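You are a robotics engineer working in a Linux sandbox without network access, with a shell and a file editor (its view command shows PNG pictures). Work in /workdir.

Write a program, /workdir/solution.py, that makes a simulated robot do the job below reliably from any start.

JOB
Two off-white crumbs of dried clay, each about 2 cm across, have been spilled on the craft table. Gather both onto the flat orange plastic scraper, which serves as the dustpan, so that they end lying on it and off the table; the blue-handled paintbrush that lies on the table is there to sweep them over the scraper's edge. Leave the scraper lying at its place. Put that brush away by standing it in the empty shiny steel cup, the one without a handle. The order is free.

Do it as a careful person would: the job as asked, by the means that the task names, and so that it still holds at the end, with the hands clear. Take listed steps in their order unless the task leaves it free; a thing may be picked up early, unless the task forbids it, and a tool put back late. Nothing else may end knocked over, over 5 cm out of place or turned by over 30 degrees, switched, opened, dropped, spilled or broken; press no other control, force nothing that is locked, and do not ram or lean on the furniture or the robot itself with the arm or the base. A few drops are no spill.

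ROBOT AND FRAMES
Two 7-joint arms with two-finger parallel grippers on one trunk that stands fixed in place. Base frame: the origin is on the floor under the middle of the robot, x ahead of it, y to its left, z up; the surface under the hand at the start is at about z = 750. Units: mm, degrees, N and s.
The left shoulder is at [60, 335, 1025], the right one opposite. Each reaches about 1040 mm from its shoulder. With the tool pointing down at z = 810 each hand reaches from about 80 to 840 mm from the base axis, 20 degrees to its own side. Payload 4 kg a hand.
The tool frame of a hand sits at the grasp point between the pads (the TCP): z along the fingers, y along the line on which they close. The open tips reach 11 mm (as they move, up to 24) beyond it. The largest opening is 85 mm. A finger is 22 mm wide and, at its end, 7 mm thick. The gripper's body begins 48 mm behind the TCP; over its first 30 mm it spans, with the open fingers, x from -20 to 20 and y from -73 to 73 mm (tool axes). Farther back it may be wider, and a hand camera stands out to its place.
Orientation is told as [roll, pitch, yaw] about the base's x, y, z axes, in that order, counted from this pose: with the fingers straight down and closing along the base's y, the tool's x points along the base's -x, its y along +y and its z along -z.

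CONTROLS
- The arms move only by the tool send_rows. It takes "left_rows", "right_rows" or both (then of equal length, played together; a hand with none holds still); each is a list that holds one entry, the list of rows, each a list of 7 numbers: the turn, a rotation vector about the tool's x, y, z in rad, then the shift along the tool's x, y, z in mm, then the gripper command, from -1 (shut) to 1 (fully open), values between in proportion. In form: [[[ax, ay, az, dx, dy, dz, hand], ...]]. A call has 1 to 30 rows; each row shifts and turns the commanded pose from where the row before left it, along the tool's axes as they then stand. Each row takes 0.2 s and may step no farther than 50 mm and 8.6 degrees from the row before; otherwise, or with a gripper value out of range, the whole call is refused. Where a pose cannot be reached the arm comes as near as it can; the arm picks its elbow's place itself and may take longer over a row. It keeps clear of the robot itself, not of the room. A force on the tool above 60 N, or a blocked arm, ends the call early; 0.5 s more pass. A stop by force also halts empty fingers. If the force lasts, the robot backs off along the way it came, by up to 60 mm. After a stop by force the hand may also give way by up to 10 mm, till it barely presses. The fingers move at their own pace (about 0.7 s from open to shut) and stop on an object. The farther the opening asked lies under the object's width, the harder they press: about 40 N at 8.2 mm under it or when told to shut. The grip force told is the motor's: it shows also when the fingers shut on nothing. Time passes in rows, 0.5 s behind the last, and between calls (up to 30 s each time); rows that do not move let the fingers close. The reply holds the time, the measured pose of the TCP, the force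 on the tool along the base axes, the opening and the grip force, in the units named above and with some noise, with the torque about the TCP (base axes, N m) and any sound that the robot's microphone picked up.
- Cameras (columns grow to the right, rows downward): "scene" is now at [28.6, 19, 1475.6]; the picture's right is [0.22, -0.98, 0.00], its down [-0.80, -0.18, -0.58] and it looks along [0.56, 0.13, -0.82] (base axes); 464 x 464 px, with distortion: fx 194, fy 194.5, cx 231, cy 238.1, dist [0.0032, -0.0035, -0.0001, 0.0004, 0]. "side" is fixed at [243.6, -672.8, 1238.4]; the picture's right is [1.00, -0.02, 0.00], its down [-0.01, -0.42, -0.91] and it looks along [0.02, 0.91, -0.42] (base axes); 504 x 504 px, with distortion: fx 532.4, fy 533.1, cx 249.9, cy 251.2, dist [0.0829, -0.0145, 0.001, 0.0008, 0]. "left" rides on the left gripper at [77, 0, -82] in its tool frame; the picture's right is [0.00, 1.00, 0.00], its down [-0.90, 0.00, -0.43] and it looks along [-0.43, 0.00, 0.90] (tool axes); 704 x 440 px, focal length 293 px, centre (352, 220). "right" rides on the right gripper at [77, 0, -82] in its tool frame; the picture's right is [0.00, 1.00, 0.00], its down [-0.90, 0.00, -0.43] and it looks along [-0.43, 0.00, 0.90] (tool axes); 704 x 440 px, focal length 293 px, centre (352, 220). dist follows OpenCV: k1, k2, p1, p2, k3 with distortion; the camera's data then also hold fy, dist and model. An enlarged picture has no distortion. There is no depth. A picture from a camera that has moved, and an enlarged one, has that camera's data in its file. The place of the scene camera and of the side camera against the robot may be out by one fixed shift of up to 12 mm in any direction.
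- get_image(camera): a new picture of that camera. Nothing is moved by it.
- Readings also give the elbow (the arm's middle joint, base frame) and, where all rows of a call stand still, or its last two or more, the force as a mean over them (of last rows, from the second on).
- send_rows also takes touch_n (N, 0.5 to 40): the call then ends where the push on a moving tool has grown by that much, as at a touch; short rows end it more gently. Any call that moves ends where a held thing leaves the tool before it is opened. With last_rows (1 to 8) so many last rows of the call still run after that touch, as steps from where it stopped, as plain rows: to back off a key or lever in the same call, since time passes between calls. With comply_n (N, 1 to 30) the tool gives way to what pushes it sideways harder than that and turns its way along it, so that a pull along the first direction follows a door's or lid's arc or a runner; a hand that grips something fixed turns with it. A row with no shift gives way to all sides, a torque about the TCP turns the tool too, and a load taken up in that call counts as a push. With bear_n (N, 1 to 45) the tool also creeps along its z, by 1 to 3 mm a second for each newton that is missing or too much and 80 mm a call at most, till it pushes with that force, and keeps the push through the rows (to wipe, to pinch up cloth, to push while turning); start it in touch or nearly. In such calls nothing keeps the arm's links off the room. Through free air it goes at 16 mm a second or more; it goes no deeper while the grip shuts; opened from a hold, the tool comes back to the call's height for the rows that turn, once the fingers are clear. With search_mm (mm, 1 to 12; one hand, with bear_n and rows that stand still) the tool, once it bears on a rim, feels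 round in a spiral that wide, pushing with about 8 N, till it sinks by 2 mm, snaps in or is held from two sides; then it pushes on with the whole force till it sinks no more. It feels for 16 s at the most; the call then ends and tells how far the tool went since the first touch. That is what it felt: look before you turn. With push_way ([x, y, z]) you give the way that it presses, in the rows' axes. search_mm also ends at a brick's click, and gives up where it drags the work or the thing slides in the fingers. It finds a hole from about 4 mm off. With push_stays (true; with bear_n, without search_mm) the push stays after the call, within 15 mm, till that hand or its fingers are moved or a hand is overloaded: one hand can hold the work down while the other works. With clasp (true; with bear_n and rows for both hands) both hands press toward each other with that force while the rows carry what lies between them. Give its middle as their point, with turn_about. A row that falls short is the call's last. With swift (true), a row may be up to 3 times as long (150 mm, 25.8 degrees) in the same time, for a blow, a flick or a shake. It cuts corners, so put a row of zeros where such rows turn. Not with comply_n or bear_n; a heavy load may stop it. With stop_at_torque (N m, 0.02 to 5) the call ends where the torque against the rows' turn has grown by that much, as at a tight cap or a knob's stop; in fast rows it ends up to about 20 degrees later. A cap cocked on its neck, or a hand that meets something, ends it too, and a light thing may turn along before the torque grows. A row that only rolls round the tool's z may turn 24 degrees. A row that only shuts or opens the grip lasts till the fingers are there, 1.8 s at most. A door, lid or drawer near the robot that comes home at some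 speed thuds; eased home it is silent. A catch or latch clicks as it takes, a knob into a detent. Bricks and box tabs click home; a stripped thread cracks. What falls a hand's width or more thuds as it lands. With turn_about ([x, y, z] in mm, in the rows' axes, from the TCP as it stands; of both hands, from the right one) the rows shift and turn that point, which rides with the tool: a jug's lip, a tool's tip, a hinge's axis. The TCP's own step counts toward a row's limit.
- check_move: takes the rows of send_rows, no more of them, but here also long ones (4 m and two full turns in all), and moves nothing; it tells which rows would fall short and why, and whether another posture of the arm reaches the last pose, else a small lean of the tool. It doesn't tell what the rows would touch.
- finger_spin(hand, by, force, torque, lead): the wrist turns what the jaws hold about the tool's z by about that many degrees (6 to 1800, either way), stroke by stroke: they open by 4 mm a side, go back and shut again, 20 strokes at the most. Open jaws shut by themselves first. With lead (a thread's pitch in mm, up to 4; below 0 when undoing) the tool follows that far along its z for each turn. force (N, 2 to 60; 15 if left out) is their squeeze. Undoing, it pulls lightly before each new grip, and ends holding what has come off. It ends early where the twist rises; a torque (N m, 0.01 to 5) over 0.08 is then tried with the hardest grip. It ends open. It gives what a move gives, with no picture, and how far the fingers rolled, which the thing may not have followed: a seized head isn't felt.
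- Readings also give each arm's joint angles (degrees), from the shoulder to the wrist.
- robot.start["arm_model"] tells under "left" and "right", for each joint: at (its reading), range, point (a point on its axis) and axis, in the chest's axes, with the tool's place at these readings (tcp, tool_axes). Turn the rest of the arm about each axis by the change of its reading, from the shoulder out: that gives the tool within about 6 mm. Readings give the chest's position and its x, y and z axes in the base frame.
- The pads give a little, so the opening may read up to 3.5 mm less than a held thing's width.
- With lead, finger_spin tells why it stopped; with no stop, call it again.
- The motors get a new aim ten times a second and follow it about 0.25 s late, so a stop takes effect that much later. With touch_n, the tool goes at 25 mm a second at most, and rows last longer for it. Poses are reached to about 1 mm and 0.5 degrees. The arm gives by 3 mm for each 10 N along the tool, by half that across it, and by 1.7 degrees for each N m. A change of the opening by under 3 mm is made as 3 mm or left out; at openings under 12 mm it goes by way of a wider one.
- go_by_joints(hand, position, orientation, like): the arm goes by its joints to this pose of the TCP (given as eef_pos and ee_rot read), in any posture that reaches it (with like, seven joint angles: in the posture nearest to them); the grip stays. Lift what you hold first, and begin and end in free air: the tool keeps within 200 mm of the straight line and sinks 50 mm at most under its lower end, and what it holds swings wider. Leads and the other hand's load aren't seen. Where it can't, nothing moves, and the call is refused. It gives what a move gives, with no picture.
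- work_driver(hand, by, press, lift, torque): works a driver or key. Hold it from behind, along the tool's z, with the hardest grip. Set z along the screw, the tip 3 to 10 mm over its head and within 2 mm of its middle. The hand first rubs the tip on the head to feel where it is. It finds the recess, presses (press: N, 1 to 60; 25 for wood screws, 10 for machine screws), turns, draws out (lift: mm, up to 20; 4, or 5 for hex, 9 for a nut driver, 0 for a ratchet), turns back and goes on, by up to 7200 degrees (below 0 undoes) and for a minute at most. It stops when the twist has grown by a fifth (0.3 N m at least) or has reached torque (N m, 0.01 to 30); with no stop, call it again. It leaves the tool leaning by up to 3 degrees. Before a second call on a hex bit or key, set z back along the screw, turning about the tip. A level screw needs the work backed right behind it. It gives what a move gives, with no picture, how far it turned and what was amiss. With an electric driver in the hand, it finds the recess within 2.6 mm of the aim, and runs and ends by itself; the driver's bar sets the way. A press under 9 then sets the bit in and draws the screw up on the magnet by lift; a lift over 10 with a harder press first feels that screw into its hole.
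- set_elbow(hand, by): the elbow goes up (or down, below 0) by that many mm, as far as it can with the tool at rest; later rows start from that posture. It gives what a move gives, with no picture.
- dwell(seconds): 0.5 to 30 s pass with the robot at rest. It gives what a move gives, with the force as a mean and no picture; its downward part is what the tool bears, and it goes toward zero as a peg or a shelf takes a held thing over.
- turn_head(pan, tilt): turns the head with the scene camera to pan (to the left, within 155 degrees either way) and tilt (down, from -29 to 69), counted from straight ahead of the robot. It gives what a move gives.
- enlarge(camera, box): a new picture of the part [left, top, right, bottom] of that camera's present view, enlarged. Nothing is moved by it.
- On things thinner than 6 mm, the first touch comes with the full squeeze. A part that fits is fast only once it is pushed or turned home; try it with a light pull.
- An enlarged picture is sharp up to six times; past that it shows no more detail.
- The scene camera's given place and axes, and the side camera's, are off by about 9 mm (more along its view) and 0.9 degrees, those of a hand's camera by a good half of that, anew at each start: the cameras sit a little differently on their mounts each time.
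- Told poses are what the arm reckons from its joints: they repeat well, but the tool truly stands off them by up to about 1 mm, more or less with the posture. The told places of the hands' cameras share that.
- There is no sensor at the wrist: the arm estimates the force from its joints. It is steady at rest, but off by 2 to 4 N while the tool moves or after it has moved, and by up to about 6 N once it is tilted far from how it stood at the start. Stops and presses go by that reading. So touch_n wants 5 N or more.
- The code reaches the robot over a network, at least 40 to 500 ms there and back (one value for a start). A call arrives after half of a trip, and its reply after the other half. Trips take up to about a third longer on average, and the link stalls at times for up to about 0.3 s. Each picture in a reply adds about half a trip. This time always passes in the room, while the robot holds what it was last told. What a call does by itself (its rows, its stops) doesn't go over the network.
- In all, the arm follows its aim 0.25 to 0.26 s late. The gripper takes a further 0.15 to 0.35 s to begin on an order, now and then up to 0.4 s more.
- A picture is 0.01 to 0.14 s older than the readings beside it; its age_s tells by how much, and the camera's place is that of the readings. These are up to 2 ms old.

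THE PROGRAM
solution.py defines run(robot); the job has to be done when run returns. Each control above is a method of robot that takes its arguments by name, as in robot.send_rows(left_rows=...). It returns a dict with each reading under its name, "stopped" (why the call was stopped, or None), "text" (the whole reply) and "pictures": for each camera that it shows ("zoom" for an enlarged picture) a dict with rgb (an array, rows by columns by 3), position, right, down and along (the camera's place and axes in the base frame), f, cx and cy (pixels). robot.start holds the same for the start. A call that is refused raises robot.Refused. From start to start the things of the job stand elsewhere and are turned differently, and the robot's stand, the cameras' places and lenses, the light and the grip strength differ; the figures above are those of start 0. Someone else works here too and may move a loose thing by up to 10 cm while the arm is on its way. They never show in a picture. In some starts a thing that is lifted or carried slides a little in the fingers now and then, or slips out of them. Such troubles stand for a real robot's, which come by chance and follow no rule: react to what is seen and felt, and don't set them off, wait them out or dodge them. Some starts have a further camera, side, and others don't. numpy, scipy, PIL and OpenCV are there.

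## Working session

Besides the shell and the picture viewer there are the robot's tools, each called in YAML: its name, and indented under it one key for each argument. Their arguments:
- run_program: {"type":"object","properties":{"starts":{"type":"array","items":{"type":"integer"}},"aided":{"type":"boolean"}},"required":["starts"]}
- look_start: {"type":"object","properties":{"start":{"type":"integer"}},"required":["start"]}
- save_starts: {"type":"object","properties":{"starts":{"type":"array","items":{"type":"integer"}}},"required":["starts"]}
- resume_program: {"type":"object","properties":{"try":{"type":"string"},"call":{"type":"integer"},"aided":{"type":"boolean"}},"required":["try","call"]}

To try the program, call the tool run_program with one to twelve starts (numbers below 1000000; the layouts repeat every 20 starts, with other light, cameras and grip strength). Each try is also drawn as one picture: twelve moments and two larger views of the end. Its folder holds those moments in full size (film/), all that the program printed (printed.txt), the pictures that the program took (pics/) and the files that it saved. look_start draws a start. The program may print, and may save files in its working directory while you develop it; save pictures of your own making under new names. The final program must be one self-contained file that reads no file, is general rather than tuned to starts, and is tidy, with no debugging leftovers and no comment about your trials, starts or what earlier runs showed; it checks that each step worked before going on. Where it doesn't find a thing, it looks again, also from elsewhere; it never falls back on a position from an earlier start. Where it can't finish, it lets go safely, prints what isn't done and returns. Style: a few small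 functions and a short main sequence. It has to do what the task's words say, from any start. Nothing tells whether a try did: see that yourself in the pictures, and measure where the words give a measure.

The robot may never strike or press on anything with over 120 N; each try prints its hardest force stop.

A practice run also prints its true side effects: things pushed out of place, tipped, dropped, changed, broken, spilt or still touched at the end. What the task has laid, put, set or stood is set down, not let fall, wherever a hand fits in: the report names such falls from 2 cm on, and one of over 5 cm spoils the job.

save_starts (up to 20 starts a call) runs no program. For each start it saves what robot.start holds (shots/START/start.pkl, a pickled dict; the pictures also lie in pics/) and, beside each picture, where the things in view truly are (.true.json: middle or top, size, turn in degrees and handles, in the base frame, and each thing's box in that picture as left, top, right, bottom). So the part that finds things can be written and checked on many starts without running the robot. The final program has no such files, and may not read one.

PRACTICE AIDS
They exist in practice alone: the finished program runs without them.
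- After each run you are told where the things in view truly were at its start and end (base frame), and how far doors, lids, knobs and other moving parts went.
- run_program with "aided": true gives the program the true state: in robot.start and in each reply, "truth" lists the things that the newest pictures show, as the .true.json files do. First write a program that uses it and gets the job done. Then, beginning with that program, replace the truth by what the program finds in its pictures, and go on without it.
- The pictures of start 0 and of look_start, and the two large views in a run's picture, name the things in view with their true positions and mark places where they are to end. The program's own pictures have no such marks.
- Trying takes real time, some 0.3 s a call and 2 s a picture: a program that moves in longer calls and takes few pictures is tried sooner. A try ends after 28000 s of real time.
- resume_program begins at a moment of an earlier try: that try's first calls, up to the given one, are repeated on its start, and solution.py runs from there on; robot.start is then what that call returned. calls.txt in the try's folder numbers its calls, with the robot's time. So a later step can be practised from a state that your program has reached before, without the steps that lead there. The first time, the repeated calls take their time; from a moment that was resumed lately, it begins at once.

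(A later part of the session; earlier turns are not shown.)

```bash
cd /workdir && cat dev/d_steps.py
```

```text
# ---------------------------------------------------------------- moving

class Arm:
    """One arm: keeps its commanded pose and turns paths of poses into rows."""

    def __init__(self, robot, name):
        self.robot, self.name = robot, name
        self.side = 1 if name == "left" else -1
        self.shoulder = np.array([60.0, 335.0 * self.side, 1025.0])
        self.reply = robot.start
        self.position, self.axes = self.measured()
        self.command = 1.0
        self.partner = self.mount = None
        self.out_of_reach = []

    def reading(self, key):
        return np.array(self.reply[f"{self.name}_{key}"], float)

    def measured(self):
        rotation = Rotation.from_euler("xyz", self.reading("ee_rot"), degrees=True)
        return self.reading("eef_pos"), rotation.as_matrix() @ TOOL_DOWN

    def to_wrist(self, position, axes):
        return position - WRIST_BACK * axes[..., 2] - self.shoulder

    def body(self, position, axes, balls):
        """Balls that cover the hand and the arm, whose elbow stays up."""
        wrist = self.to_wrist(position, axes)[..., None, :]
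        span = np.linalg.norm(wrist, axis=-1, keepdims=True)
        along = (UPPER_ARM ** 2 - FOREARM ** 2 + span ** 2) / (2 * span)
        upward = UP - wrist * wrist[..., 2:] / span ** 2
        upward *= np.sqrt(np.maximum(UPPER_ARM ** 2 - along ** 2, 0) / upward[..., 2:])
        elbow, parts = wrist * along / span + upward, np.arange(0, 1, 0.25)[:, None]
        links = self.shoulder + np.concatenate([parts * elbow, elbow + parts * (wrist - elbow)], axis=-2)
        centres = np.concatenate([placed(position, axes, balls), links], axis=-2)
        return np.insert(centres, 3, np.append(balls[:, 3], [ARM_RADIUS] * 8), axis=-1)

    def twist(self, position, axes):
        """How far the camera's side is turned from pointing away from the shoulder."""
        return wrap(bearing(axes[..., 0]) - bearing(self.to_wrist(position, axes)))

    def strain(self, position, axes):
        """The cost of a pose near the end of the arm's reach or of its wrist's turn."""
        span = np.linalg.norm(self.to_wrist(position, axes), axis=-1)
        slack = np.min([715 - span, span - 262, 2 * (168 - np.abs(self.twist(position, axes)))], axis=0)
        for failed, failed_axes in self.out_of_reach:
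            alike = (gap(position, failed) < 35) & ((axes * failed_axes).sum(axis=(-1, -2)) > 2.9)
            slack = np.where(alike, -1.0, slack)
        return squeeze(slack, 40.0) / 25

    def give_up(self, position, axes):
        self.out_of_reach.append((position, axes))
        raise OutOfReach(f"the {self.name} arm cannot get to a pose")

    def route(self, goal, axes, height):
        """Poses up to a height, across and down to a goal; the hand turns away from its wrist's stop."""
        start, end = (at_height(p, max(p[2], height)) for p in (self.position, goal))
        joint = -self.side * self.reading("joint angles")[6]
        wanted = self.twist(end, axes) - joint - wrap(self.twist(self.position, self.axes) - joint)
        swing = wanted + wrap(bearing(axes[:, 0]) - bearing(self.axes[:, 0]) - wanted)
        tilt = Rotation.from_matrix(self.axes.T @ turn(UP, -swing) @ axes).as_rotvec()
        degrees = abs(swing) + np.degrees(np.linalg.norm(tilt))
        parts = np.linspace(0, 1, 2 + int(max(np.linalg.norm(end - start) / 44, degrees / 8)))
        down = np.linspace(end, goal, 2 + int((end - goal)[2] / 44))[1:]
        attitudes = turn(UP, parts * swing) @ self.axes @ Rotation.from_rotvec(np.outer(parts, tilt)).as_matrix()
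        return [*zip(np.linspace(start, end, len(parts)), attitudes)], [(point, axes) for point in down]

    def rows(self, path, step, degrees=8.2):
        rows, position, axes = [], self.position, self.axes
        for goal, goal_axes in path:
            spin = Rotation.from_matrix(axes.T @ goal_axes).as_rotvec()
            count = int(np.ceil(max(np.linalg.norm(goal - position) / step,
                                    np.degrees(np.linalg.norm(spin)) / degrees, 1e-3)))
            for _ in range(count):
                shift = axes.T @ (goal - position) / count
                rows.append([float(v) for v in (*spin / count, *shift, self.command)])
                axes = axes @ Rotation.from_rotvec(spin / count).as_matrix()
            position = goal
        return rows

    def send(self, rows, **options):
        self.reply = self.robot.send_rows(**{f"{self.name}_rows": [rows]}, **options)
        return self.reply["stopped"]

    def can_follow(self, path):
        stride = 1 + len(path) // 20
        rows = self.rows(path[:-1:stride] + path[-1:], 1000.0, 90.0)
        return "fall short" not in self.robot.check_move(**{f"{self.name}_rows": [rows]})["text"]

    def attempt(self, path, step=45.0, **options):
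        """Runs along a path of poses; tells why it was stopped, if it was."""
        rows, stopped = self.rows(path, step), None
        while rows and not stopped:
            stopped, rows = self.send(rows[:30], **options), rows[30:]
        goal, goal_axes = path[-1]
        position, axes = self.measured()
        miss = Rotation.from_matrix(axes.T @ goal_axes)
        if stopped or np.linalg.norm(goal - position) > 5 or miss.magnitude() > 0.05:
            self.position, self.axes = position, axes
            return stopped or "it fell short"
        self.position = 0.7 * goal + 0.3 * position
        self.axes = axes @ Rotation.from_rotvec(0.7 * miss.as_rotvec()).as_matrix()
        return None

    def follow(self, path, step=45.0):
        stopped = self.attempt(path, step)
        if stopped:
            raise Trouble(f"the {self.name} arm was stopped: {stopped}")

    def touch_down(self, position, axes):
        """Lowers the hand to a pose at which it should meet a surface; tells how high it met one."""
        self.follow([(position + 7 * UP, axes)], 12.0)
        self.attempt([(position - 4 * UP, axes)], 1.2, touch_n=6)
        return self.measured()[0][2] - position[2]

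    def press_down(self, force):
        """Presses on what the fingertips touch, and keeps pressing until the hand is moved."""
        self.send([[0.0] * 6 + [self.command]] * 5, bear_n=force, push_stays=True,
                  push_way=[float(v) for v in -self.axes[2]])

    def lift(self, height):
        self.position, self.axes = self.measured()
        self.attempt([(self.position + height * UP, self.axes)], 15.0)

    def jaws(self, width):
        self.command = float(np.clip(width / 42.5 - 1, -1, 1))
        self.send([[0.0] * 6 + [self.command]])

    def picture(self):
        self.reply = {**self.reply, **self.robot.get_image(camera=self.name)}
        return self.reply["pictures"][self.name]

    def look(self):
        return View(self.picture(), self.mount)


# ---------------------------------------------------------------- the job

class Job:
    """The robot at its work, with what it knows of the scene and of the brush in its hand."""

    def __init__(self, robot):
        self.robot = robot
        self.arms = left, right = Arm(robot, "left"), Arm(robot, "right")
        left.partner, right.partner = right, left
        self.scene = None
        self.holder = self.grip = None
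        self.mark = None    # where the handle starts, while the brush sits well in the working grip

    def balls(self, arm):
        return self.grip.balls if arm is self.holder else HAND_BALLS

    def is_clear(self, arm, across, down):
        """Whether a route keeps clear of the things on the table and of the other arm."""
        balls, other = self.balls(arm), arm.partner
        positions, axes = map(np.array, zip(*across, *down))
        gaps = apart(arm.body(positions, axes, balls), other.body(other.position, other.axes, self.balls(other)))
        points = placed(positions, axes, balls)[:len(across)]
        return gaps.min() > min(gaps[0] - 5, 0) and (points[..., 2] - balls[:, 3]).min() > TABLE + 12 and (
            self.scene is None or self.scene.clearance(points[:-1], points[1:], balls[:, 3], self.scene.crumbs).min() > 0)

    def travel(self, arm, position, axes):
        """Takes a hand to a pose: straight there if that is near and clear, else from above."""
        for height in (0.0, 155.0, 215.0, 290.0)[int(gap(position, arm.position) > 170):]:
            across, down = arm.route(position, axes, TABLE + height)
            if self.is_clear(arm, across, down) and arm.can_follow(across + down):
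                return arm.follow(across + down)
        arm.give_up(position, axes)

    def park(self, arm):
        position = np.array([330.0, 520.0 * arm.side, 1030.0])
        if np.linalg.norm(arm.position - position) > 20:
            self.travel(arm, position, attitude(0.0, 15.0))

    # ------------------------------------------------------------ looking

    def overview(self, x, spread):
        """Pictures of the table from above, three with each hand."""
        views = []
        for arm in sorted(self.arms, key=lambda arm: arm.position[1] * arm.side):
            self.park(arm.partner)
            pictures = []
            for y in np.array([80.0, 240.0, 400.0]) + spread:
                self.travel(arm, np.array([x, y * arm.side, 1025.0]), attitude(0.0, 25.0))
                pictures.append(arm.picture())
            if arm.mount is None:
                arm.mount = camera_mount(pictures, *arm.measured())
            views += [View(picture, arm.mount) for picture in pictures]
        return views

    def survey(self):
        """Finds all the things afresh, looking again from other places while one is missing."""
        for x, spread in ((395.0, 0.0), (345.0, 70.0), (445.0, -60.0)):
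            try:
                views = self.overview(x, spread)
                self.scene = read_scene(views, self.scene and self.scene.table, self.holder is None)
                return
            except Trouble as trouble:
                missing = trouble
        raise missing

    def look_down(self, arm, point, height):
        """A view from above in which a point stands beside the fingers."""
        headings, sides = combinations(np.arange(0.0, 360, 30), [45.0, -45.0])
        axes = attitude(headings, 15.0)
        positions = at_height(point, TABLE + height) - 50 * way(headings) + sides[:, None] * way(headings + 90)
        best = np.argmin(arm.strain(positions, axes) + np.abs(wrap(headings - bearing(arm.axes[:, 0])))
                         + 3 * np.maximum(self.scene.table.front + 100 - positions[:, 0], 0))
        self.park(arm.partner)
        self.travel(arm, positions[best], axes[best])
        return arm.look()

    def notice(self, view, wanted):
        """Brings scraper and crumbs up to date with a close view, which has to show the wanted ones."""
        scene = self.scene
        if gap(view.point(view.centre, TABLE), scene.scraper.at(20)) < 120 and view.sees(scene.scraper.at(20), 40):
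            shown, scraper = fit_scraper(view, scene.scraper)
            if shown > 0.55:
                scene.scraper = scraper
            elif gap(scene.crumbs[wanted[0]], scene.scraper.at(20)) < 55:
                raise Trouble("the scraper is not where it was")
        found = see_crumbs(view, lambda grid: scene.open_table(view, grid), 0.95)
        for index in (wanted[0], 1 - wanted[0]):
            known, other = scene.crumbs[index], scene.crumbs[1 - index]
            fits = [(strength - gap(point, known) / 60, point) for strength, point in found
                    if gap(point, known) < (60 if index in wanted else 12) and gap(point, other) > 11]
            if fits:
                scene.crumbs[index] = strongest(fits)
            elif index in wanted:
                raise Trouble("a crumb is not where it was")

    def find_cup(self, arm):
        """Looks at the cup from close above."""
        seen = see_cups(self.look_down(arm, self.scene.cup, 190.0))
        cups = [cup for strength, cup in seen if strength > 0.15 and gap(cup, self.scene.cup) < 12]
        if not cups:
            raise Trouble("the cup is not where it was")
        self.scene.cup = cups[0]

    def make_ready(self, arm, *places):
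        """Takes the other hand away, and looks at the cup before working beside it."""
        self.park(arm.partner)
        if gap(np.array(places), self.scene.cup).min() < 185:
            self.find_cup(arm)

    # ------------------------------------------------------------ the brush

    def still_seated(self, view, slack=1.8):
        """Whether the brush still sits between the fingers as it was taken."""
        if self.holder.reading("width") < 4:
            raise Trouble("the brush is no longer in the hand")
        if self.mark and not abs(handle_start(view, *self.holder.measured()) - self.mark) < slack:
            self.mark = None
        return self.mark is not None

    def find_brush(self, arm, grip):
        """Hovers over the lying brush until it is seen right under the hand; gives the pose to take it."""
        for height in (110.0, 55.0, 55.0, 55.0):
            brush = self.scene.brush
            position, axes = grip.lying(brush.at(BRUSH_LENGTH), brush.heading)
            if not np.isfinite(self.scene.pick_cost(arm, grip, brush.at(BRUSH_LENGTH), brush.heading)):
                raise OutOfReach("the hand cannot take the brush where it lies now")
            self.travel(arm, position + height * UP, axes)
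            found = strongest(see_brushes(arm.look()))
            if found is None:
                raise Trouble("the brush is not where it was")
            self.scene.brush = found
            if height < 100 and gap(found.point, brush.point) < 8 and abs(wrap(found.heading - brush.heading)) < 5:
                return grip.lying(found.at(BRUSH_LENGTH), found.heading)
        raise Trouble("the brush does not lie still")

    def pick_up(self, arm, grip):
        self.make_ready(arm, self.scene.brush.at(BRUSH_LENGTH - grip.reach))
        arm.jaws(85)
        position, axes = self.find_brush(arm, grip)
        arm.jaws(26)
        if arm.touch_down(position - UP, axes) > 3.5:
            raise Trouble("a finger came down on something beside the brush")
        arm.follow([(at_height(position, arm.position[2] + 0.7), axes)])
        arm.jaws(0)
        if not 4 < arm.reading("width") < 13:
            arm.jaws(26)
            raise Trouble("the fingers missed the brush")
        self.holder, self.grip, self.mark = arm, grip, None
        arm.follow([(arm.position + HOVER * UP, axes)], 12.0)
        mark = handle_start(arm.look(), *arm.measured())
        if grip is GRIP and abs(mark - HEAD_LENGTH) < 4.5:
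            self.mark = mark

    def lay_down(self, taker):
        """Lays the brush on a clear place from which the taker can have it."""
        arm = self.holder
        rest = self.scene.plan_rest(arm, self.grip, taker)
        position, axes = self.grip.lying(rest.at(BRUSH_LENGTH), rest.heading)
        self.make_ready(arm, position)
        self.travel(arm, position + 50 * UP, axes)
        arm.touch_down(position - UP, axes)
        arm.follow([(arm.position + UP, axes)])
        arm.jaws(26)
        self.holder, self.mark, self.scene.brush = None, None, rest
        arm.follow([(arm.position + 40 * UP, axes)], 15.0)

    def has_brush(self, arm):
        """Whether that hand holds the brush well; if not, takes a step toward that."""
        if arm is self.holder and self.mark:
            return True
        if self.holder:
            self.lay_down(arm)
        self.pick_up(*self.scene.plan_pick(arm))
        return False

    # ------------------------------------------------------------ sweeping

    def line_up(self, stroke, *places):
        """Hovers behind the crumb and looks; gives the crumb's index if the stroke still fits."""
        scene, arm, scraper = self.scene, stroke.arm, self.scene.scraper
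        index = int(np.argmin(gap(np.array(scene.crumbs), stroke.crumb)))
        first, last, axes = scene.stroke_poses(*stroke[1:])
        self.make_ready(arm, first, last, *places)
        self.travel(arm, first + HOVER * UP, axes)
        view = arm.look()
        seated = self.still_seated(view)
        self.notice(view, [index])
        moved = max(gap(scene.crumbs[index], stroke.crumb), gap(scene.scraper.point, scraper.point))
        return index if seated and moved < 6 else None

    def push(self, arm, points, axes, rest):
        """Lowers the brush to the first point, sweeps through the others and lifts it off to rest."""
        back = points[-1] + 5 * way(bearing(points[0] - points[-1]))
        down, along, away = ([(point, axes) for point in part] for part in (
            [points[0] + HOVER * UP, points[0]], points[1:], [back, back + 20 * UP, rest]))
        if not arm.can_follow(down + along + away):
            arm.give_up(points[0], axes)
        arm.follow(down, 12.0)
        arm.follow(along, 12.5)
        arm.follow(away, 15.0)

    def look_after(self, arm, index, goal):
        self.scene.crumbs[index] = goal
        view = arm.look()
        self.still_seated(view)
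        self.notice(view, [index])

    def sweep(self, stroke):
        """Pushes a crumb along the table, or along the scraper."""
        scene = self.scene
        by_scraper = scene.scraper.local(stroke.goal)
        index = self.line_up(stroke)
        if index is not None:
            goal = scene.scraper.at(*by_scraper)
            first, last, axes = scene.stroke_poses(scene.crumbs[index], goal, stroke.side, stroke.roll)
            self.push(stroke.arm, [first, last], axes, last + HOVER * UP + 10 * way(bearing(first - last)))
            self.look_after(stroke.arm, index, goal)

    def roll_over_edge(self, stroke, index):
        scene, crumb = self.scene, self.scene.crumbs[index]
        goal, _ = scene.entry_goals(crumb, stroke.side)
        first, last, axes = scene.stroke_poses(crumb, goal, stroke.side, stroke.roll)
        forward = way(bearing(last - first))
        at_edge = first + forward * (LEAD + max(AT_EDGE - scene.scraper.local(crumb)[0], 0))
        points = [first + RISE[0][1] * UP] + [at_edge + on * forward + up * UP for on, up in RISE]
        self.push(stroke.arm, points, axes, first + HOVER * UP)
        self.look_after(stroke.arm, index, goal)

    def sweep_over_edge(self, entry):
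        """Pins the scraper with the free hand while the brush takes a crumb over its edge."""
        scene, stroke, pinner = self.scene, entry.stroke, entry.pinner
        by_scraper = scene.scraper.local(entry.position)
        index = self.line_up(stroke, entry.position)
        if index is None:
            return
        waiting = stroke.arm.position, stroke.arm.axes
        pinner.jaws(0)
        try:
            self.travel(pinner, entry.position + 25 * UP, entry.axes)
            self.notice(stroke.arm.look(), [index])
            position = at_height(scene.scraper.at(*by_scraper), entry.position[2])
            if scene.entry_goals(scene.crumbs[index], stroke.side)[1] and gap(position, entry.position) < 8:
                if abs(pinner.touch_down(position, entry.axes)) > 4:
                    raise Trouble("the finger did not come down on the scraper")
                pinner.press_down(18)
                self.roll_over_edge(stroke, index)
        finally:
            if np.linalg.norm(stroke.arm.position - waiting[0]) > 12:
                stroke.arm.attempt([(at_height(stroke.arm.position, waiting[0][2]), waiting[1]), waiting], 15.0)
            pinner.lift(25)
            self.park(pinner)

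    def crumbs_are_aboard(self, arm):
        """Looks at the scraper from above; tells whether both crumbs lie well on it."""
        self.notice(self.look_down(arm, self.scene.scraper.at(25), 110.0), [0, 1])
        return self.scene.margins().min() > SAFE_MARGIN - 1

    def gather(self):
        """Does the next thing toward having both crumbs on the scraper; tells whether they are."""
        action = self.scene.plan(self.arms, self.holder)
        if action is None:
            return self.crumbs_are_aboard(self.holder or self.nearest(self.scene.scraper.point))
        if isinstance(action, Entry):
            if self.has_brush(action.stroke.arm):
                self.sweep_over_edge(action)
        elif self.has_brush(action.arm):
            self.sweep(action)
        return False

    def nearest(self, point):
        return min(self.arms, key=lambda arm: gap(arm.shoulder, point))

    # ------------------------------------------------------------ putting away

    def stand_brush(self, arm):
        """Stands the brush in the cup on its handle's end and lets go; tells whether it got so far."""
        cost, position, axes = self.scene.plan_stand(arm)
        if not np.isfinite(cost):
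            raise Trouble("no hand can get at the cup")
        above = position + 112 * UP - 12 * way(bearing(axes[:, 2]))
        down = [(at_height(above, position[2] + 45), axes), (position + 12 * UP, axes)]
        away = [(position - 50 * axes[:, 2] + up * UP, axes) for up in (0, 140)]
        self.travel(arm, above, axes)
        if not arm.can_follow(down + [(position, axes)] + away):
            arm.give_up(position, axes)
        if not self.still_seated(arm.look(), 3.0):
            return False
        arm.follow(down, 12.0)
        arm.attempt([(position, axes)], 2.0, touch_n=8)
        if arm.position[2] > position[2] + 8:
            raise Trouble("the brush did not go down to the cup's floor")
        arm.jaws(40)
        self.holder = self.mark = None
        arm.follow(away[:1], 10.0)
        arm.follow(away[1:])
        return True

    def put_away(self):
        """Does the next thing toward having the brush in the cup; tells whether it stands there."""
        arm = min(self.arms, key=lambda arm: self.scene.plan_stand(arm)[0] + 150 * (arm is not self.holder))
        if not self.has_brush(arm):
            return False
        self.find_cup(arm)
        if not self.stand_brush(arm):
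            return False
        if not brush_in_cup(self.look_down(arm, self.scene.cup, 270.0), self.scene.cup):
            raise Trouble("the brush does not stand in the cup")
        return True

    # ------------------------------------------------------------ troubles

    def recover(self):
        """Lifts the hands clear, and finds out whether one still has the brush."""
        for arm in self.arms:
            if arm.position[2] < TABLE + 250:
                arm.lift(min(130.0, TABLE + 270 - arm.position[2]))
        if self.holder and self.holder.reading("width") < 4:
            self.holder = self.mark = None

    def repeat(self, step, most):
        """Repeats a step until it tells that it is done, looking at everything afresh after a trouble."""
        troubles = 0
        for _ in range(most):
            try:
                if step():
                    return
            except OutOfReach:
                continue
            except (Trouble, self.robot.Refused) as trouble:
                troubles += 1
                if troubles > 6:
                    raise Trouble(trouble)
                self.recover()
                self.survey()
        raise Trouble("it took too many tries")

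    def clear_hands(self):
        """Lays the brush down if a hand still has it, and takes both hands away."""
        self.recover()
        try:
            if self.holder:
                self.lay_down(self.holder)
        finally:
            for arm in sorted(self.arms, key=lambda arm: -arm.position[1] * arm.side):
                self.park(arm)


def run(robot):
    job = Job(robot)
    left_to_do = ["sweeping the crumbs onto the scraper", "standing the brush in the cup"]
    try:
        job.survey()
        job.repeat(job.gather, 80)
        left_to_do.pop(0)
        job.repeat(job.put_away, 15)
        left_to_do.pop(0)
    except Trouble as trouble:
        print(f"Not done: {' and '.join(left_to_do)}, since {trouble}.")
    job.clear_hands()
```

```bash
cd /workdir && cat dev/z_debug.py dev/common.py dev/build.sh
```

```text
# ======== development logging only
import pickle as _pickle
np.set_printoptions(precision=1, suppress=True, linewidth=200)
_LOG = open('log.txt', 'w'); _S = {'t': 0, 'truth': {}, 'n': 0, 'looks': [], 'job': None, 'ctx': [], 'elbow': 0}
def _log(*a):
    print('%3.0f #%d' % (_S['t'], _S['n']), *a, file=_LOG, flush=True)
class _Spy:
    def __init__(s, r): s.r = r; s.start = r.start; s.Refused = r.Refused
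    def __getattr__(s, k):
        def f(**kw):
            o = getattr(s.r, k)(**kw); _S['n'] += 1
            _S['t'] = o.get('time_s', _S['t'])
            for t in o.get('truth') or []:
                nm = t['name']
                if nm == 'clay crumb': nm += '%d' % t['size'][0]
                if nm in ('clay crumb20', 'clay crumb17', 'blue paintbrush', 'orange plastic scraper', 'steel tool cup'): _S['truth'][nm] = dict(t, n=_S['n'])
            if k == 'check_move' and 'fall short' in o['text']: _log('   CHK', o['text'][:170].replace('\n', ' ').replace('would fall short', '').replace('(1 is at the shoulder)', ''))
            if o.get('stopped') and ('touch_n' not in kw or 'left the' in o['stopped']): _log('   STOP', o['stopped'][:90])
            if 'heard' in o.get('text', ''): _log('   SOUND', [l for l in o['text'].split('\n') if 'heard' in l])
            return o
        return f
def _state(job):
    sc = job.scene; T = _S['truth']
    if sc is None: return ''
    out = ' '.join('(%.0f,%.0f)' % sc.scraper.local(c) for c in sc.crumbs) + (' m%.1f' % job.mark if job.mark else '')
    if 'orange plastic scraper' in T:
        s = T['orange plastic scraper']; P = Pose(np.array(s['centre']) - 48.5 * way(s['yaw']), s['yaw'])
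        out += ' | T ' + ' '.join('(%.0f,%.0f%s)' % (*P.local(np.array(T[k]['centre'])), ' t%d' % T[k]['tilt'] if T[k]['tilt'] > 3 else '') for k in ('clay crumb20', 'clay crumb17') if k in T)
        out += ' S%.0f,%.0f,%.0f' % (*s['centre'][:2], s['yaw'])
    return out
def _fmt(a):
    if isinstance(a, Arm): return a.name[0]
    if isinstance(a, Grip): return 'G%.0f/%.0f' % (a.reach, a.angle)
    if isinstance(a, Stroke): return '%s %d,%d>%d,%d s%d r%d' % (a.arm.name[0], *a.crumb[:2], *a.goal[:2], a.side, a.roll)
    if isinstance(a, Entry): return 'c%d %s' % (a.cost, _fmt(a.stroke))
    return str(a)
def _wrap(name):
    f = getattr(Job, name)
    def g(self, *a):
        _S['job'] = self; _S['ctx'].append(name)
        try: r = f(self, *a)
        except Trouble as e:
            _log(name, *map(_fmt, a), '!!', str(e)[:90]); raise
        finally: _S['ctx'].pop()
        if name in ('pick_up', 'lay_down', 'stand_brush'): _log(name, *map(_fmt, a), r if r is not None else '', 'm%.1f' % self.mark if self.mark else '')
        elif name not in ('find_cup', 'put_away', 'clear_hands'): _log(name, *map(_fmt, a), r if r is not None else '', _state(self))
        return r
    setattr(Job, name, g)
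for _n in ('survey', 'pick_up', 'lay_down', 'sweep', 'find_cup', 'stand_brush', 'sweep_over_edge', 'crumbs_are_aboard', 'put_away', 'clear_hands'): _wrap(_n)
_td = Arm.touch_down
def _td2(self, p, a):
    r = _td(self, p, a)
    if abs(r) > 2.2: _log('   touch', self.name, '%.1f' % r, self.reading('force'), str(self.reply['stopped'])[:20])
    return r
Arm.touch_down = _td2
_pic = Arm.picture
def _pic2(self):
    p = _pic(self); j = _S['job']; sc = j and j.scene
    e = self.body(*self.measured(), HAND_BALLS)[-4, :3] - self.reading('elbow'); _S['elbow'] = max(_S['elbow'], np.linalg.norm(e))
    _S['looks'].append(dict(hand=self.name, at=np.array(p['position']), along=np.array(p['along']), mount=self.mount, pose=self.measured(), n=_S['n'], ctx=list(_S['ctx']), elbow=e,
        truth={k: dict(v) for k, v in _S['truth'].items()}, held=bool(j and j.holder is self), mark=j and j.mark, joints=self.reading('joint angles'),
        crumbs=sc and [c.copy() for c in sc.crumbs], scraper=sc and (sc.scraper.point, sc.scraper.heading), cup=sc and sc.cup, front=sc and sc.table.front))
    return p
Arm.picture = _pic2
_run = run
def run(robot):
    try: _run(_Spy(robot))
    except Exception:
        import traceback; _log(traceback.format_exc()); raise
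    finally: _pickle.dump(_S['looks'], open('looks.pkl', 'wb'))
    _log('end; elbow off %.0f' % _S['elbow'])
import glob,pickle,sys,os,json
exec(''.join(open(f).read() for f in sorted(glob.glob('/workdir/dev/[a-d]_*.py'))))
np.set_printoptions(precision=1,suppress=True,linewidth=200)
def datasets(pat='runs/*/data.pkl'):
    for f in sorted(glob.glob('/workdir/'+pat)):
        yield f.split('/')[-2],pickle.load(open(f,'rb'))
def truths(data):
    T={}
    for d in data:
        for t in d['truth']: T[t['name']+(str(int(t['size'][0])) if t['name']=='clay crumb' else '')]=t
    return T
def load_pic(path):
    from PIL import Image
    j=json.load(open(path[:-4]+'.json')); p={k:np.array(v) if isinstance(v,list) else v for k,v in j.items()}
    p['rgb']=np.array(Image.open(path).convert('RGB')); return p
def tool_pose(p):
    C=np.stack([p[k] for k in('right','down','along')],1); a=np.radians(25.5)
    M=np.array([[0,1,0],[-np.cos(a),0,-np.sin(a)],[-np.sin(a),0,np.cos(a)]]).T; R=C@M.T
    return p['position']-R@np.array([77,0,-82.]),R
cd /workdir; cat dev/[a-d]_*.py > solution.py; [ "$1" = final ] || cat dev/z_debug.py >> solution.py; python -m py_compile solution.py && wc -l solution.py
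```

```bash
cd /workdir && ls runs | tail -8; for s in 1 6 12 15; do echo == $s; ls runs/020_start$s | head -20; ls runs/020_start$s/pics | wc -l; head -22 runs/020_start$s/log.txt | cut -c1-200; done
```

```text
016_start0
017_start0
018_start0
019_start0
020_start1
020_start12
020_start15
020_start6
== 1
calls.txt
film
film.png
log.txt
looks.pkl
pics
printed.txt
solution.py
190
 25 #22 survey  (182,-54) (276,0) | T (278,3) (184,-51) S318,-196,87
 46 #36 pick_up r G63/0  m39.5
 56 #44 sweep r 376,-63>372,-180 s1 r0  (69,-50) (277,1) m39.5 | T (278,3) (70,-50) S318,-196,87
 64 #52 sweep r 368,-178>361,-272 s1 r0  (-26,-45) (277,1) m39.5 | T (278,3) (-25,-45) S318,-196,87
 72 #60 sweep r 358,-272>317,-266 s-1 r0  (-21,-5) (277,19) m39.5 | T (278,3) (-23,-2) S318,-196,87
 82 #64 sweep_over_edge c116 r 316,-267>310,-228 s1 r-35  (-58,-3) (274,0) m39.5 | T (278,3) (-23,-2) S318,-196,87
 95 #68 sweep r 315,-300>316,-264 s1 r30  (-25,-2) (274,0) m39.5 | T (278,3) (-23,-2) S318,-196,87
108 #72 sweep_over_edge c119 r 315,-267>310,-225 s1 r-35  (-58,-3) (275,-0) m39.5 | T (278,3) (-23,-2) S318,-196,87
121 #76 sweep r 314,-300>316,-265 s1 r30  (-24,-2) (275,-0) m39.5 | T (278,3) (-23,-2) S318,-196,87
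134 #80 sweep_over_edge c114 r 315,-267>309,-225 s1 r-35  (-56,-4) (275,1) m39.5 | T (278,3) (-23,-2) S318,-196,87
146 #84 sweep r 315,-299>316,-264 s1 r30  (-24,-2) (275,1) m39.5 | T (278,3) (-23,-2) S318,-196,87
159 #88 sweep_over_edge c115 r 315,-267>309,-225 s1 r-35  (-56,-3) (274,1) m39.5 | T (278,3) (-23,-2) S318,-196,87
172 #92 sweep r 315,-298>316,-264 s1 r30  (-25,-2) (274,1) m39.5 | T (278,3) (-23,-2) S318,-196,87
185 #96 sweep_over_edge c120 r 315,-267>310,-225 s1 r-35  (-57,-4) (274,1) m39.5 | T (278,3) (-23,-2) S318,-196,87
198 #100 sweep r 315,-299>316,-264 s1 r30  (-24,-3) (274,1) m39.5 | T (278,3) (-23,-2) S318,-196,87
211 #104 sweep_over_edge c111 r 315,-266>309,-225 s1 r-35  (-57,-4) (275,1) m39.5 | T (278,3) (-23,-2) S318,-196,87
224 #108 sweep r 315,-299>316,-264 s1 r30  (-24,-2) (275,1) m39.5 | T (278,3) (-23,-2) S318,-196,87
237 #112 sweep_over_edge c114 r 315,-267>309,-225 s1 r-35  (-57,-4) (274,1) m39.5 | T (278,3) (-23,-2) S318,-196,87
250 #116 sweep r 315,-299>316,-264 s1 r30  (-24,-2) (274,1) m39.5 | T (278,3) (-23,-2) S318,-196,87
263 #120 sweep_over_edge c119 r 315,-266>310,-225 s1 r-35  (-57,-2) (275,0) m39.5 | T (278,3) (-23,-2) S318,-196,87
276 #124 sweep r 314,-299>316,-264 s1 r30  (-25,-2) (275,0) m39.5 | T (278,3) (-23,-2) S318,-196,87
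289 #128 sweep_over_edge c119 r 315,-267>310,-225 s1 r-35  (-58,-3) (274,1) m39.5 | T (278,3) (-23,-2) S318,-196,87
== 6
calls.txt
film
film.png
log.txt
looks.pkl
pics
printed.txt
solution.py
146
 25 #22 survey  (-64,214) (-64,306) | T (-64,216) (-63,310) S278,-201,-18
 48 #39 pick_up l G115/0  
 60 #49 lay_down l  
 67 #62 pick_up l G63/0 !! the brush is not where it was
 87 #83 survey  (-64,214) (-63,306) | T (-64,216) (-63,310) S278,-201,-18
102 #95 pick_up l G63/0 !! the brush is not where it was
121 #116 survey  (-66,213) (-66,306) | T (-64,216) (-63,310) S278,-201,-18
137 #128 pick_up l G63/0 !! the brush is not where it was
157 #149 survey  (-66,213) (-66,306) | T (-64,216) (-63,310) S278,-201,-18
171 #158 pick_up l G63/0 !! the brush is not where it was
191 #179 survey  (-65,213) (-65,306) | T (-64,216) (-63,310) S278,-201,-18
209 #197 pick_up l G63/0 !! the brush is not where it was
228 #218 survey  (-65,214) (-65,306) | T (-64,216) (-63,310) S278,-201,-18
242 #227 pick_up l G63/0 !! the brush is not where it was
261 #248 survey  (-65,306) (-65,213) | T (-64,216) (-63,310) S278,-201,-18
276 #260 pick_up l G63/0 !! the brush is not where it was
283 #263 end; elbow off 476
== 12
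calls.txt
film
film.png
log.txt
looks.pkl
pics
printed.txt
solution.py
238
 33 #22 survey  (-515,-111) (-224,-187) | T (-516,-112) (-224,-186) S324,-356,-122
 59 #36 pick_up r G87/0  
 70 #43 lay_down r  
 89 #57 pick_up r G63/0  m38.0
102 #65 sweep r 309,-24>350,-108 s1 r0  (-515,-111) (-179,-105) m38.0 | T (-516,-112) (-180,-108) S324,-356,-122
112 #73 sweep r 353,-106>350,-180 s1 r0  (-515,-111) (-115,-69) m38.0 | T (-516,-112) (-117,-71) S324,-356,-122
123 #81 sweep r 350,-179>361,-296 s1 r0  (-516,-113) (-20,-3) m38.0 | T (-516,-112) (-21,-4) S324,-356,-122
136 #88 lay_down l  
162 #104 pick_up l G63/0  m37.5
198 #122 sweep_over_edge c74 l 356,-297>345,-333 s1 r-18  (-516,-113) (-14,3) m37.5 | T (-516,-112) (-13,2) S324,-356,-122
200 #125 sweep_over_edge c74 l 358,-304>342,-331 s1 r-18  (-517,-110) (-12,2) | T (-516,-112) (-13,2) S324,-356,-122
213 #132 lay_down l  
231 #146 pick_up l G63/0  m40.2
259 #164 sweep_over_edge c74 l 356,-306>342,-331 s1 r-18  (-518,-103) (-7,-26) m40.2 | T (-516,-112) (-16,8) S324,-356,-122
264 #167 sweep l 329,-295>362,-297 s1 r0  (-516,-107) (-16,8) m40.2 | T (-516,-112) (-16,8) S324,-356,-122
295 #185 sweep_over_edge c83 l 364,-304>340,-329 s1 r-18  (-516,-113) (-12,8) m40.2 | T (-516,-112) (-16,8) S324,-356,-122
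297 #188 sweep_over_edge c88 l 361,-309>339,-329 s1 r-35  (-517,-110) (-29,-4) m40.2 | T (-516,-112) (-16,8) S324,-356,-122
301 #191 sweep_over_edge c74 l 359,-289>344,-333 s1 r-18  (-517,-110) (-17,9) m40.2 | T (-516,-112) (-16,8) S324,-356,-122
329 #209 sweep_over_edge c87 l 365,-305>339,-330 s1 r-18  (-517,-110) (-13,8) m40.2 | T (-516,-112) (-12,7) S324,-356,-122
331 #212 sweep_over_edge c88 l 361,-309>339,-330 s1 r-35  (-517,-110) (-53,-4) m40.2 | T (-516,-112) (-12,7) S324,-356,-122
334 #215 sweep_over_edge c74 l 372,-268>343,-332 s1 r-18  (-518,-110) (-16,8) m40.2 | T (-516,-112) (-12,7) S324,-356,-122
338 #218 sweep_over_edge c87 l 363,-306>339,-330 s1 r-18  (-517,-110) (-12,8) | T (-516,-112) (-12,7) S324,-356,-122
== 15
calls.txt
film
film.png
log.txt
looks.pkl
pics
printed.txt
solution.py
140
 30 #22 survey  (-341,-18) (-113,-132) | T (-339,-16) (-112,-132) S507,-402,-70
 45 #29    CHK left hand : row 18 (row 18: joint 1, 7 at its end ; short by 6.0 mm and 3.0 degrees; another posture of the arm reaches the last pos
 45 #30    CHK left hand : row 9, 10, 11 (row 9: joint 1 at its end ; short by 7.0 mm and 3.0 degrees; another posture of the arm reaches the last 
 45 #31    CHK left hand : row 8, 9, 10, 11, 12 (row 8: joint 1 at its end ; short by 12.0 mm and 7.0 degrees; another posture of the arm reaches t
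 45 #31 pick_up l G63/0 !! the left arm cannot get to a pose
 74 #50 pick_up r G87/0  
 88 #60 lay_down r  
109 #77 pick_up r G63/0  m41.8
121 #85 sweep r 331,-296>446,-324 s1 r30  (-340,-16) (-41,-32) m41.8 | T (-339,-16) (-40,-34) S507,-402,-70
130 #93 sweep r 446,-330>485,-336 s1 r0  (-340,-15) (-22,3) m41.8 | T (-339,-16) (-21,2) S507,-402,-70
141 #100 lay_down l  
164 #116 pick_up l G63/0  m39.2
169 #119 sweep_over_edge c95 l 486,-336>499,-372 s1 r-35 !! a crumb is not where it was
193 #140 survey  (-342,-19) (-23,2) m39.2 | T (-339,-16) (-21,2) S507,-402,-70
208 #145 sweep_over_edge c95 l 488,-335>503,-372 s1 r-35 !! a crumb is not where it was
231 #166 survey  (-342,-18) (-23,2) m39.2 | T (-339,-16) (-21,2) S507,-402,-70
246 #171 sweep_over_edge c95 l 488,-335>503,-372 s1 r-35 !! a crumb is not where it was
270 #192 survey  (-342,-18) (-23,2) m39.2 | T (-339,-16) (-21,2) S507,-402,-70
284 #197 sweep_over_edge c95 l 488,-335>503,-372 s1 r-35 !! a crumb is not where it was
308 #218 survey  (-341,-18) (-23,2) | T (-339,-16) (-21,2) S507,-402,-70
329 #227 lay_down l  
345 #241 pick_up l G63/0  m39.5
```

```bash
cd /workdir && cat dev/mont.py dev/t16.py dev/t15.py; cat dev/e10_tail.py dev/variants.py dev/exp10.sh; cat res.txt 2>/dev/null | head -30
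```

```text
import sys,cv2,numpy as np
out=sys.argv[1]; cols=int(sys.argv[2]); sc=float(sys.argv[3])
ims=[]
for f in sys.argv[4:]:
    im=cv2.imread(f)
    if im is None: continue
    im=cv2.resize(im,None,fx=sc,fy=sc,interpolation=cv2.INTER_AREA if sc<1 else cv2.INTER_CUBIC)
    cv2.putText(im,f[-34:],(3,12),0,0.4,(0,255,255),1)
    ims.append(im)
h=max(i.shape[0] for i in ims); w=max(i.shape[1] for i in ims)
rows=(len(ims)+cols-1)//cols
M=np.zeros((rows*h,cols*w,3),np.uint8)
for k,i in enumerate(ims):
    M[k//cols*h:k//cols*h+i.shape[0],k%cols*w:k%cols*w+i.shape[1]]=i
cv2.imwrite(out,M)
exec(open('dev/common.py').read())
P='runs/013_start0/pics/'
print(open(P+'007_left.json').read()[:400])
pics=[load_pic(P+n+'_left.png') for n in('007','010','013')]
m=camera_mount(pics,*tool_pose(pics[-1])); print(m)
out=[]
for n,c in(('179',(330,-167)),('184',(345,-151)),('235',(268,-171)),('230',(295,-68))):
    v=View(load_pic(P+n+'_left.png'),m); c=np.array([*c,757.])
    grid,colours=v.from_above(TABLE+7,reach=240); shade=colours[...,1:].mean(axis=2)
    L=[dome_likeness(shade-shade.mean(),r) for r in(7,8,9.5,11)]
    near=gap(grid,c)<12
    red,green,blue=cv2.split(cv2.GaussianBlur(colours,(0,0),2)); i=np.unravel_index((np.max(L,0)*near).argmax(),near.shape)
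    print(n,[round(float(l[near].max()),2) for l in L],grid[i],(red-blue)[i],green[i]-np.median(green))
    im=np.exp(colours[i[0]-30:i[0]+30,i[1]-30:i[1]+30])-10; out.append(cv2.resize(im,(300,300),interpolation=cv2.INTER_CUBIC))
cv2.imwrite('dev/m1.png',np.hstack(out)[...,::-1].clip(0,255).astype(np.uint8))
exec(open('dev/common.py').read())
import time
for a in sys.argv[1:]: exec(a)
class FakeRobot: pass
for n,data in datasets('runs/012*/data.pkl'):
    r=FakeRobot(); r.start=pickle.load(open('shots/0/start.pkl','rb')); job=Job(r); V=[]
    for h in('left','right'):
        Sv=[d for d in data if d['hand']==h and d['tag']=='survey']
        m=camera_mount([d['pic'] for d in Sv],*Sv[-1]['pose']); V+=[View(d['pic'],m) for d in Sv]
    job.scene=sc=read_scene(V,None,True); out=[]; t0=time.time(); holder=None
    try:
      for k in range(20):
        a=sc.plan(job.arms,holder)
        if a is None: break
        s=a.stroke if isinstance(a,Entry) else a
        if holder is not s.arm: out.append('['+s.arm.name[0]+(' %s %.0f/%.0f'%(lambda h,g:(h.name[0],g.reach,g.angle))(*sc.plan_pick(s.arm)) if k==0 else '')+']'); holder=s.arm
        out.append(('E%d'%a.cost if isinstance(a,Entry) else '.')+('/%d'%s.roll if s.roll else ''))
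        i=int(np.argmin([gap(c,s.crumb) for c in sc.crumbs])); sc.crumbs[i]=sc.scraper.at(15,1) if isinstance(a,Entry) else s.goal
    except Trouble as e: out.append(str(e)[:20])
    print(n[-2:],'%.2fs'%((time.time()-t0)/(k+1)),''.join(out),[int(min(9999,sc.plan_stand(a)[0])) for a in job.arms])

def run(robot):
    robot = _Spy(robot)
    job = Job(robot); job.survey()
    sc = job.scene; L, R = min([job.arms, job.arms[::-1]], key=lambda p: sc.plan_entry(*p, GRIP, []).cost); T = _S['truth']
    rng = np.random.default_rng(SEED)
    res = open('res.txt', 'w')
    names = ['clay crumb20', 'clay crumb17']
    def sync():
        s = T['orange plastic scraper']; sc.scraper = Pose(np.array(s['centre']) - 48.5 * way(s['yaw']), s['yaw'])
        sc.crumbs = [at_height(np.array(T[n]['centre']), 757.0) for n in names]
    def notice(view, crumb=None):
        i = None if crumb is None else int(np.argmin([gap(c, crumb) for c in sc.crumbs]))
        sync(); return None if i is None else sc.crumbs[i]
    job.notice = notice
    def slope():
        b = T['blue paintbrush']; p, A = L.measured(); m = A.T @ (np.array(b['centre']) - p)
        f, t = b['foot_top_z']; return np.sign((t + f) / 2 - (p + A @ job.grip.pinch)[2]) * np.degrees(np.arcsin(np.clip((t - f - 8) / 175, -1, 1))), m
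    ROWS = [None]
    def check(view):
        ROWS[0] = brush_marks(view, *L.measured(), job.grip)
        if not 4 < L.reading('width') < 13: raise Trouble('lost')
    job.check_grip = check
    DIRTY = [True]
    def carry(k, goal, drop):
        R.picture(); sync(); c = sc.crumbs[k]; A = attitude(0.0, 0.0)
        z = 750 + 24.3 + (T[names[k]]['foot_top_z'][0] > 750.5) * 1.5
        R.jaws(40); job.travel(R, at_height(c, 850.0), A); R.picture(); sync(); c = sc.crumbs[k]
        R.follow([(at_height(c, 800.0), A), (at_height(c, z), A)], 15.0); R.jaws(14 - 2 * k)
        R.follow([(at_height(c, 850.0), A)], 25.0)
        if drop: A = turn(way(rng.uniform(0, 360)), 40.0) @ A
        job.travel(R, at_height(goal, 850.0), A)
        R.follow([(at_height(goal, 800.0 if drop else z), A)], 20.0); R.jaws(40)
        R.follow([(at_height(goal, 870.0), A)], 30.0); job.travel(R, at_height(goal, 900.0) - (40, 0, 0), attitude(0.0, 0.0)); R.picture(); sync()
    for trial, (name, speed, depths, heights) in enumerate(VARIANTS):
      for k in (0, 1):
        try:
            if job.holder is not L or DIRTY[0]: job.take_brush(L, GRIP)
            job.park(L)
            for _ in range(8):
                if T[names[k]]['tilt'] < 12: break
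                carry(k, np.array([400.0, -30.0, 757.0]), True)
            entry = sc.plan_entry(L, R, job.grip, [])
            carry(k, sc.scraper.at(-22, entry.stroke.side * 4), False)
            job.park(R)
            entry = sc.plan_entry(L, R, job.grip, [], sc.crumbs[k])
            before = sc.scraper; a0 = [job.grip.angle]; t0 = T[names[k]]['tilt']; s0 = sc.scraper.local(sc.crumbs[k])[1]
            def push(stroke, _):
                a0[:] = [slope()[0], ROWS[0]]
                first, last, axes = sc.stroke_poses(job.grip, *stroke[1:])
                fwd = way(bearing(last - first)); d0 = sc.scraper.local(first + axes @ job.grip.point(CONTACT))[0]
                at = lambda d: first + fwd * (d - d0) / (fwd @ way(sc.scraper.heading)) + UP * (np.interp(d, depths, heights) - SWEEP_HEIGHT)
                L.follow([(first - HOVER * axes[:, 2], axes), (at(d0), axes), (at(-32), axes)], 10.0)
                ds = list(np.arange(-32 + speed / 5, depths[-1], speed / 5)) + [depths[-1]]
                L.follow([(at(d), axes) for d in ds], 45.0)
                L.follow([(at(depths[-1] - 5) - 20 * axes[:, 2], axes)], 10.0)
                job.check_grip(L.look()); sync(); a0.extend([slope()[0], ROWS[0]]); DIRTY[0] = a0[2] < 6
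            job.push = push
            job.sweep_over_edge(entry); job.park(R); L.picture(); sync()
            d, s = sc.scraper.local(sc.crumbs[k]); c = T[names[k]]
            print(name, k, 't0=%d' % t0, 'land %.0f %.0f' % (d, (s - s0) * entry.stroke.side), 'foot%d t%d' % (c['foot_top_z'][0] - 750, c['tilt']),
                  'slope %.1f>%.1f' % (a0[0], a0[2]), 'rows', a0[3] - a0[1] if a0[1] is not None and a0[3] is not None else None, 'S %.0f/%.0f' % (gap(before.point, sc.scraper.point), wrap(sc.scraper.heading - before.heading)), file=res, flush=True)
            job.park(L); carry(k, np.array([350.0, 20.0 + 60 * k, 757.0]), T[names[k]]['tilt'] > 12)
        except Exception as e:
            print(name, k, 'ERR', repr(e)[:100], file=res, flush=True)
            job.recover(); job.park(R); job.park(L); R.picture(); b = T['blue paintbrush']; sc.brush = Pose(np.array(b['centre']) - 87.5 * way(b['yaw']), b['yaw'])
SEED = 1
VARIANTS = [('flat7.5@25', 25, [-40, 5], [7.5, 7.5]), ('flat7.5@90', 90, [-40, 5], [7.5, 7.5]), ('flat6@90', 90, [-40, 5], [6, 6]),
 ('rise5.5-12@50', 50, [-40, -20, -8, 5], [5.5, 5.5, 12, 12]), ('rise5.5-12@90', 90, [-40, -20, -8, 5], [5.5, 5.5, 12, 12]),
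 ('rise5-10late@50', 50, [-40, -16, -4, 5], [5, 5, 10, 10]), ('flat6@50', 50, [-40, 5], [6, 6]), ('flat7@180', 180, [-40, 4], [7, 7])]
cd /workdir; cat dev/[a-d]_*.py dev/z_debug.py dev/e10_tail.py dev/variants.py > solution.py; python -m py_compile solution.py
```

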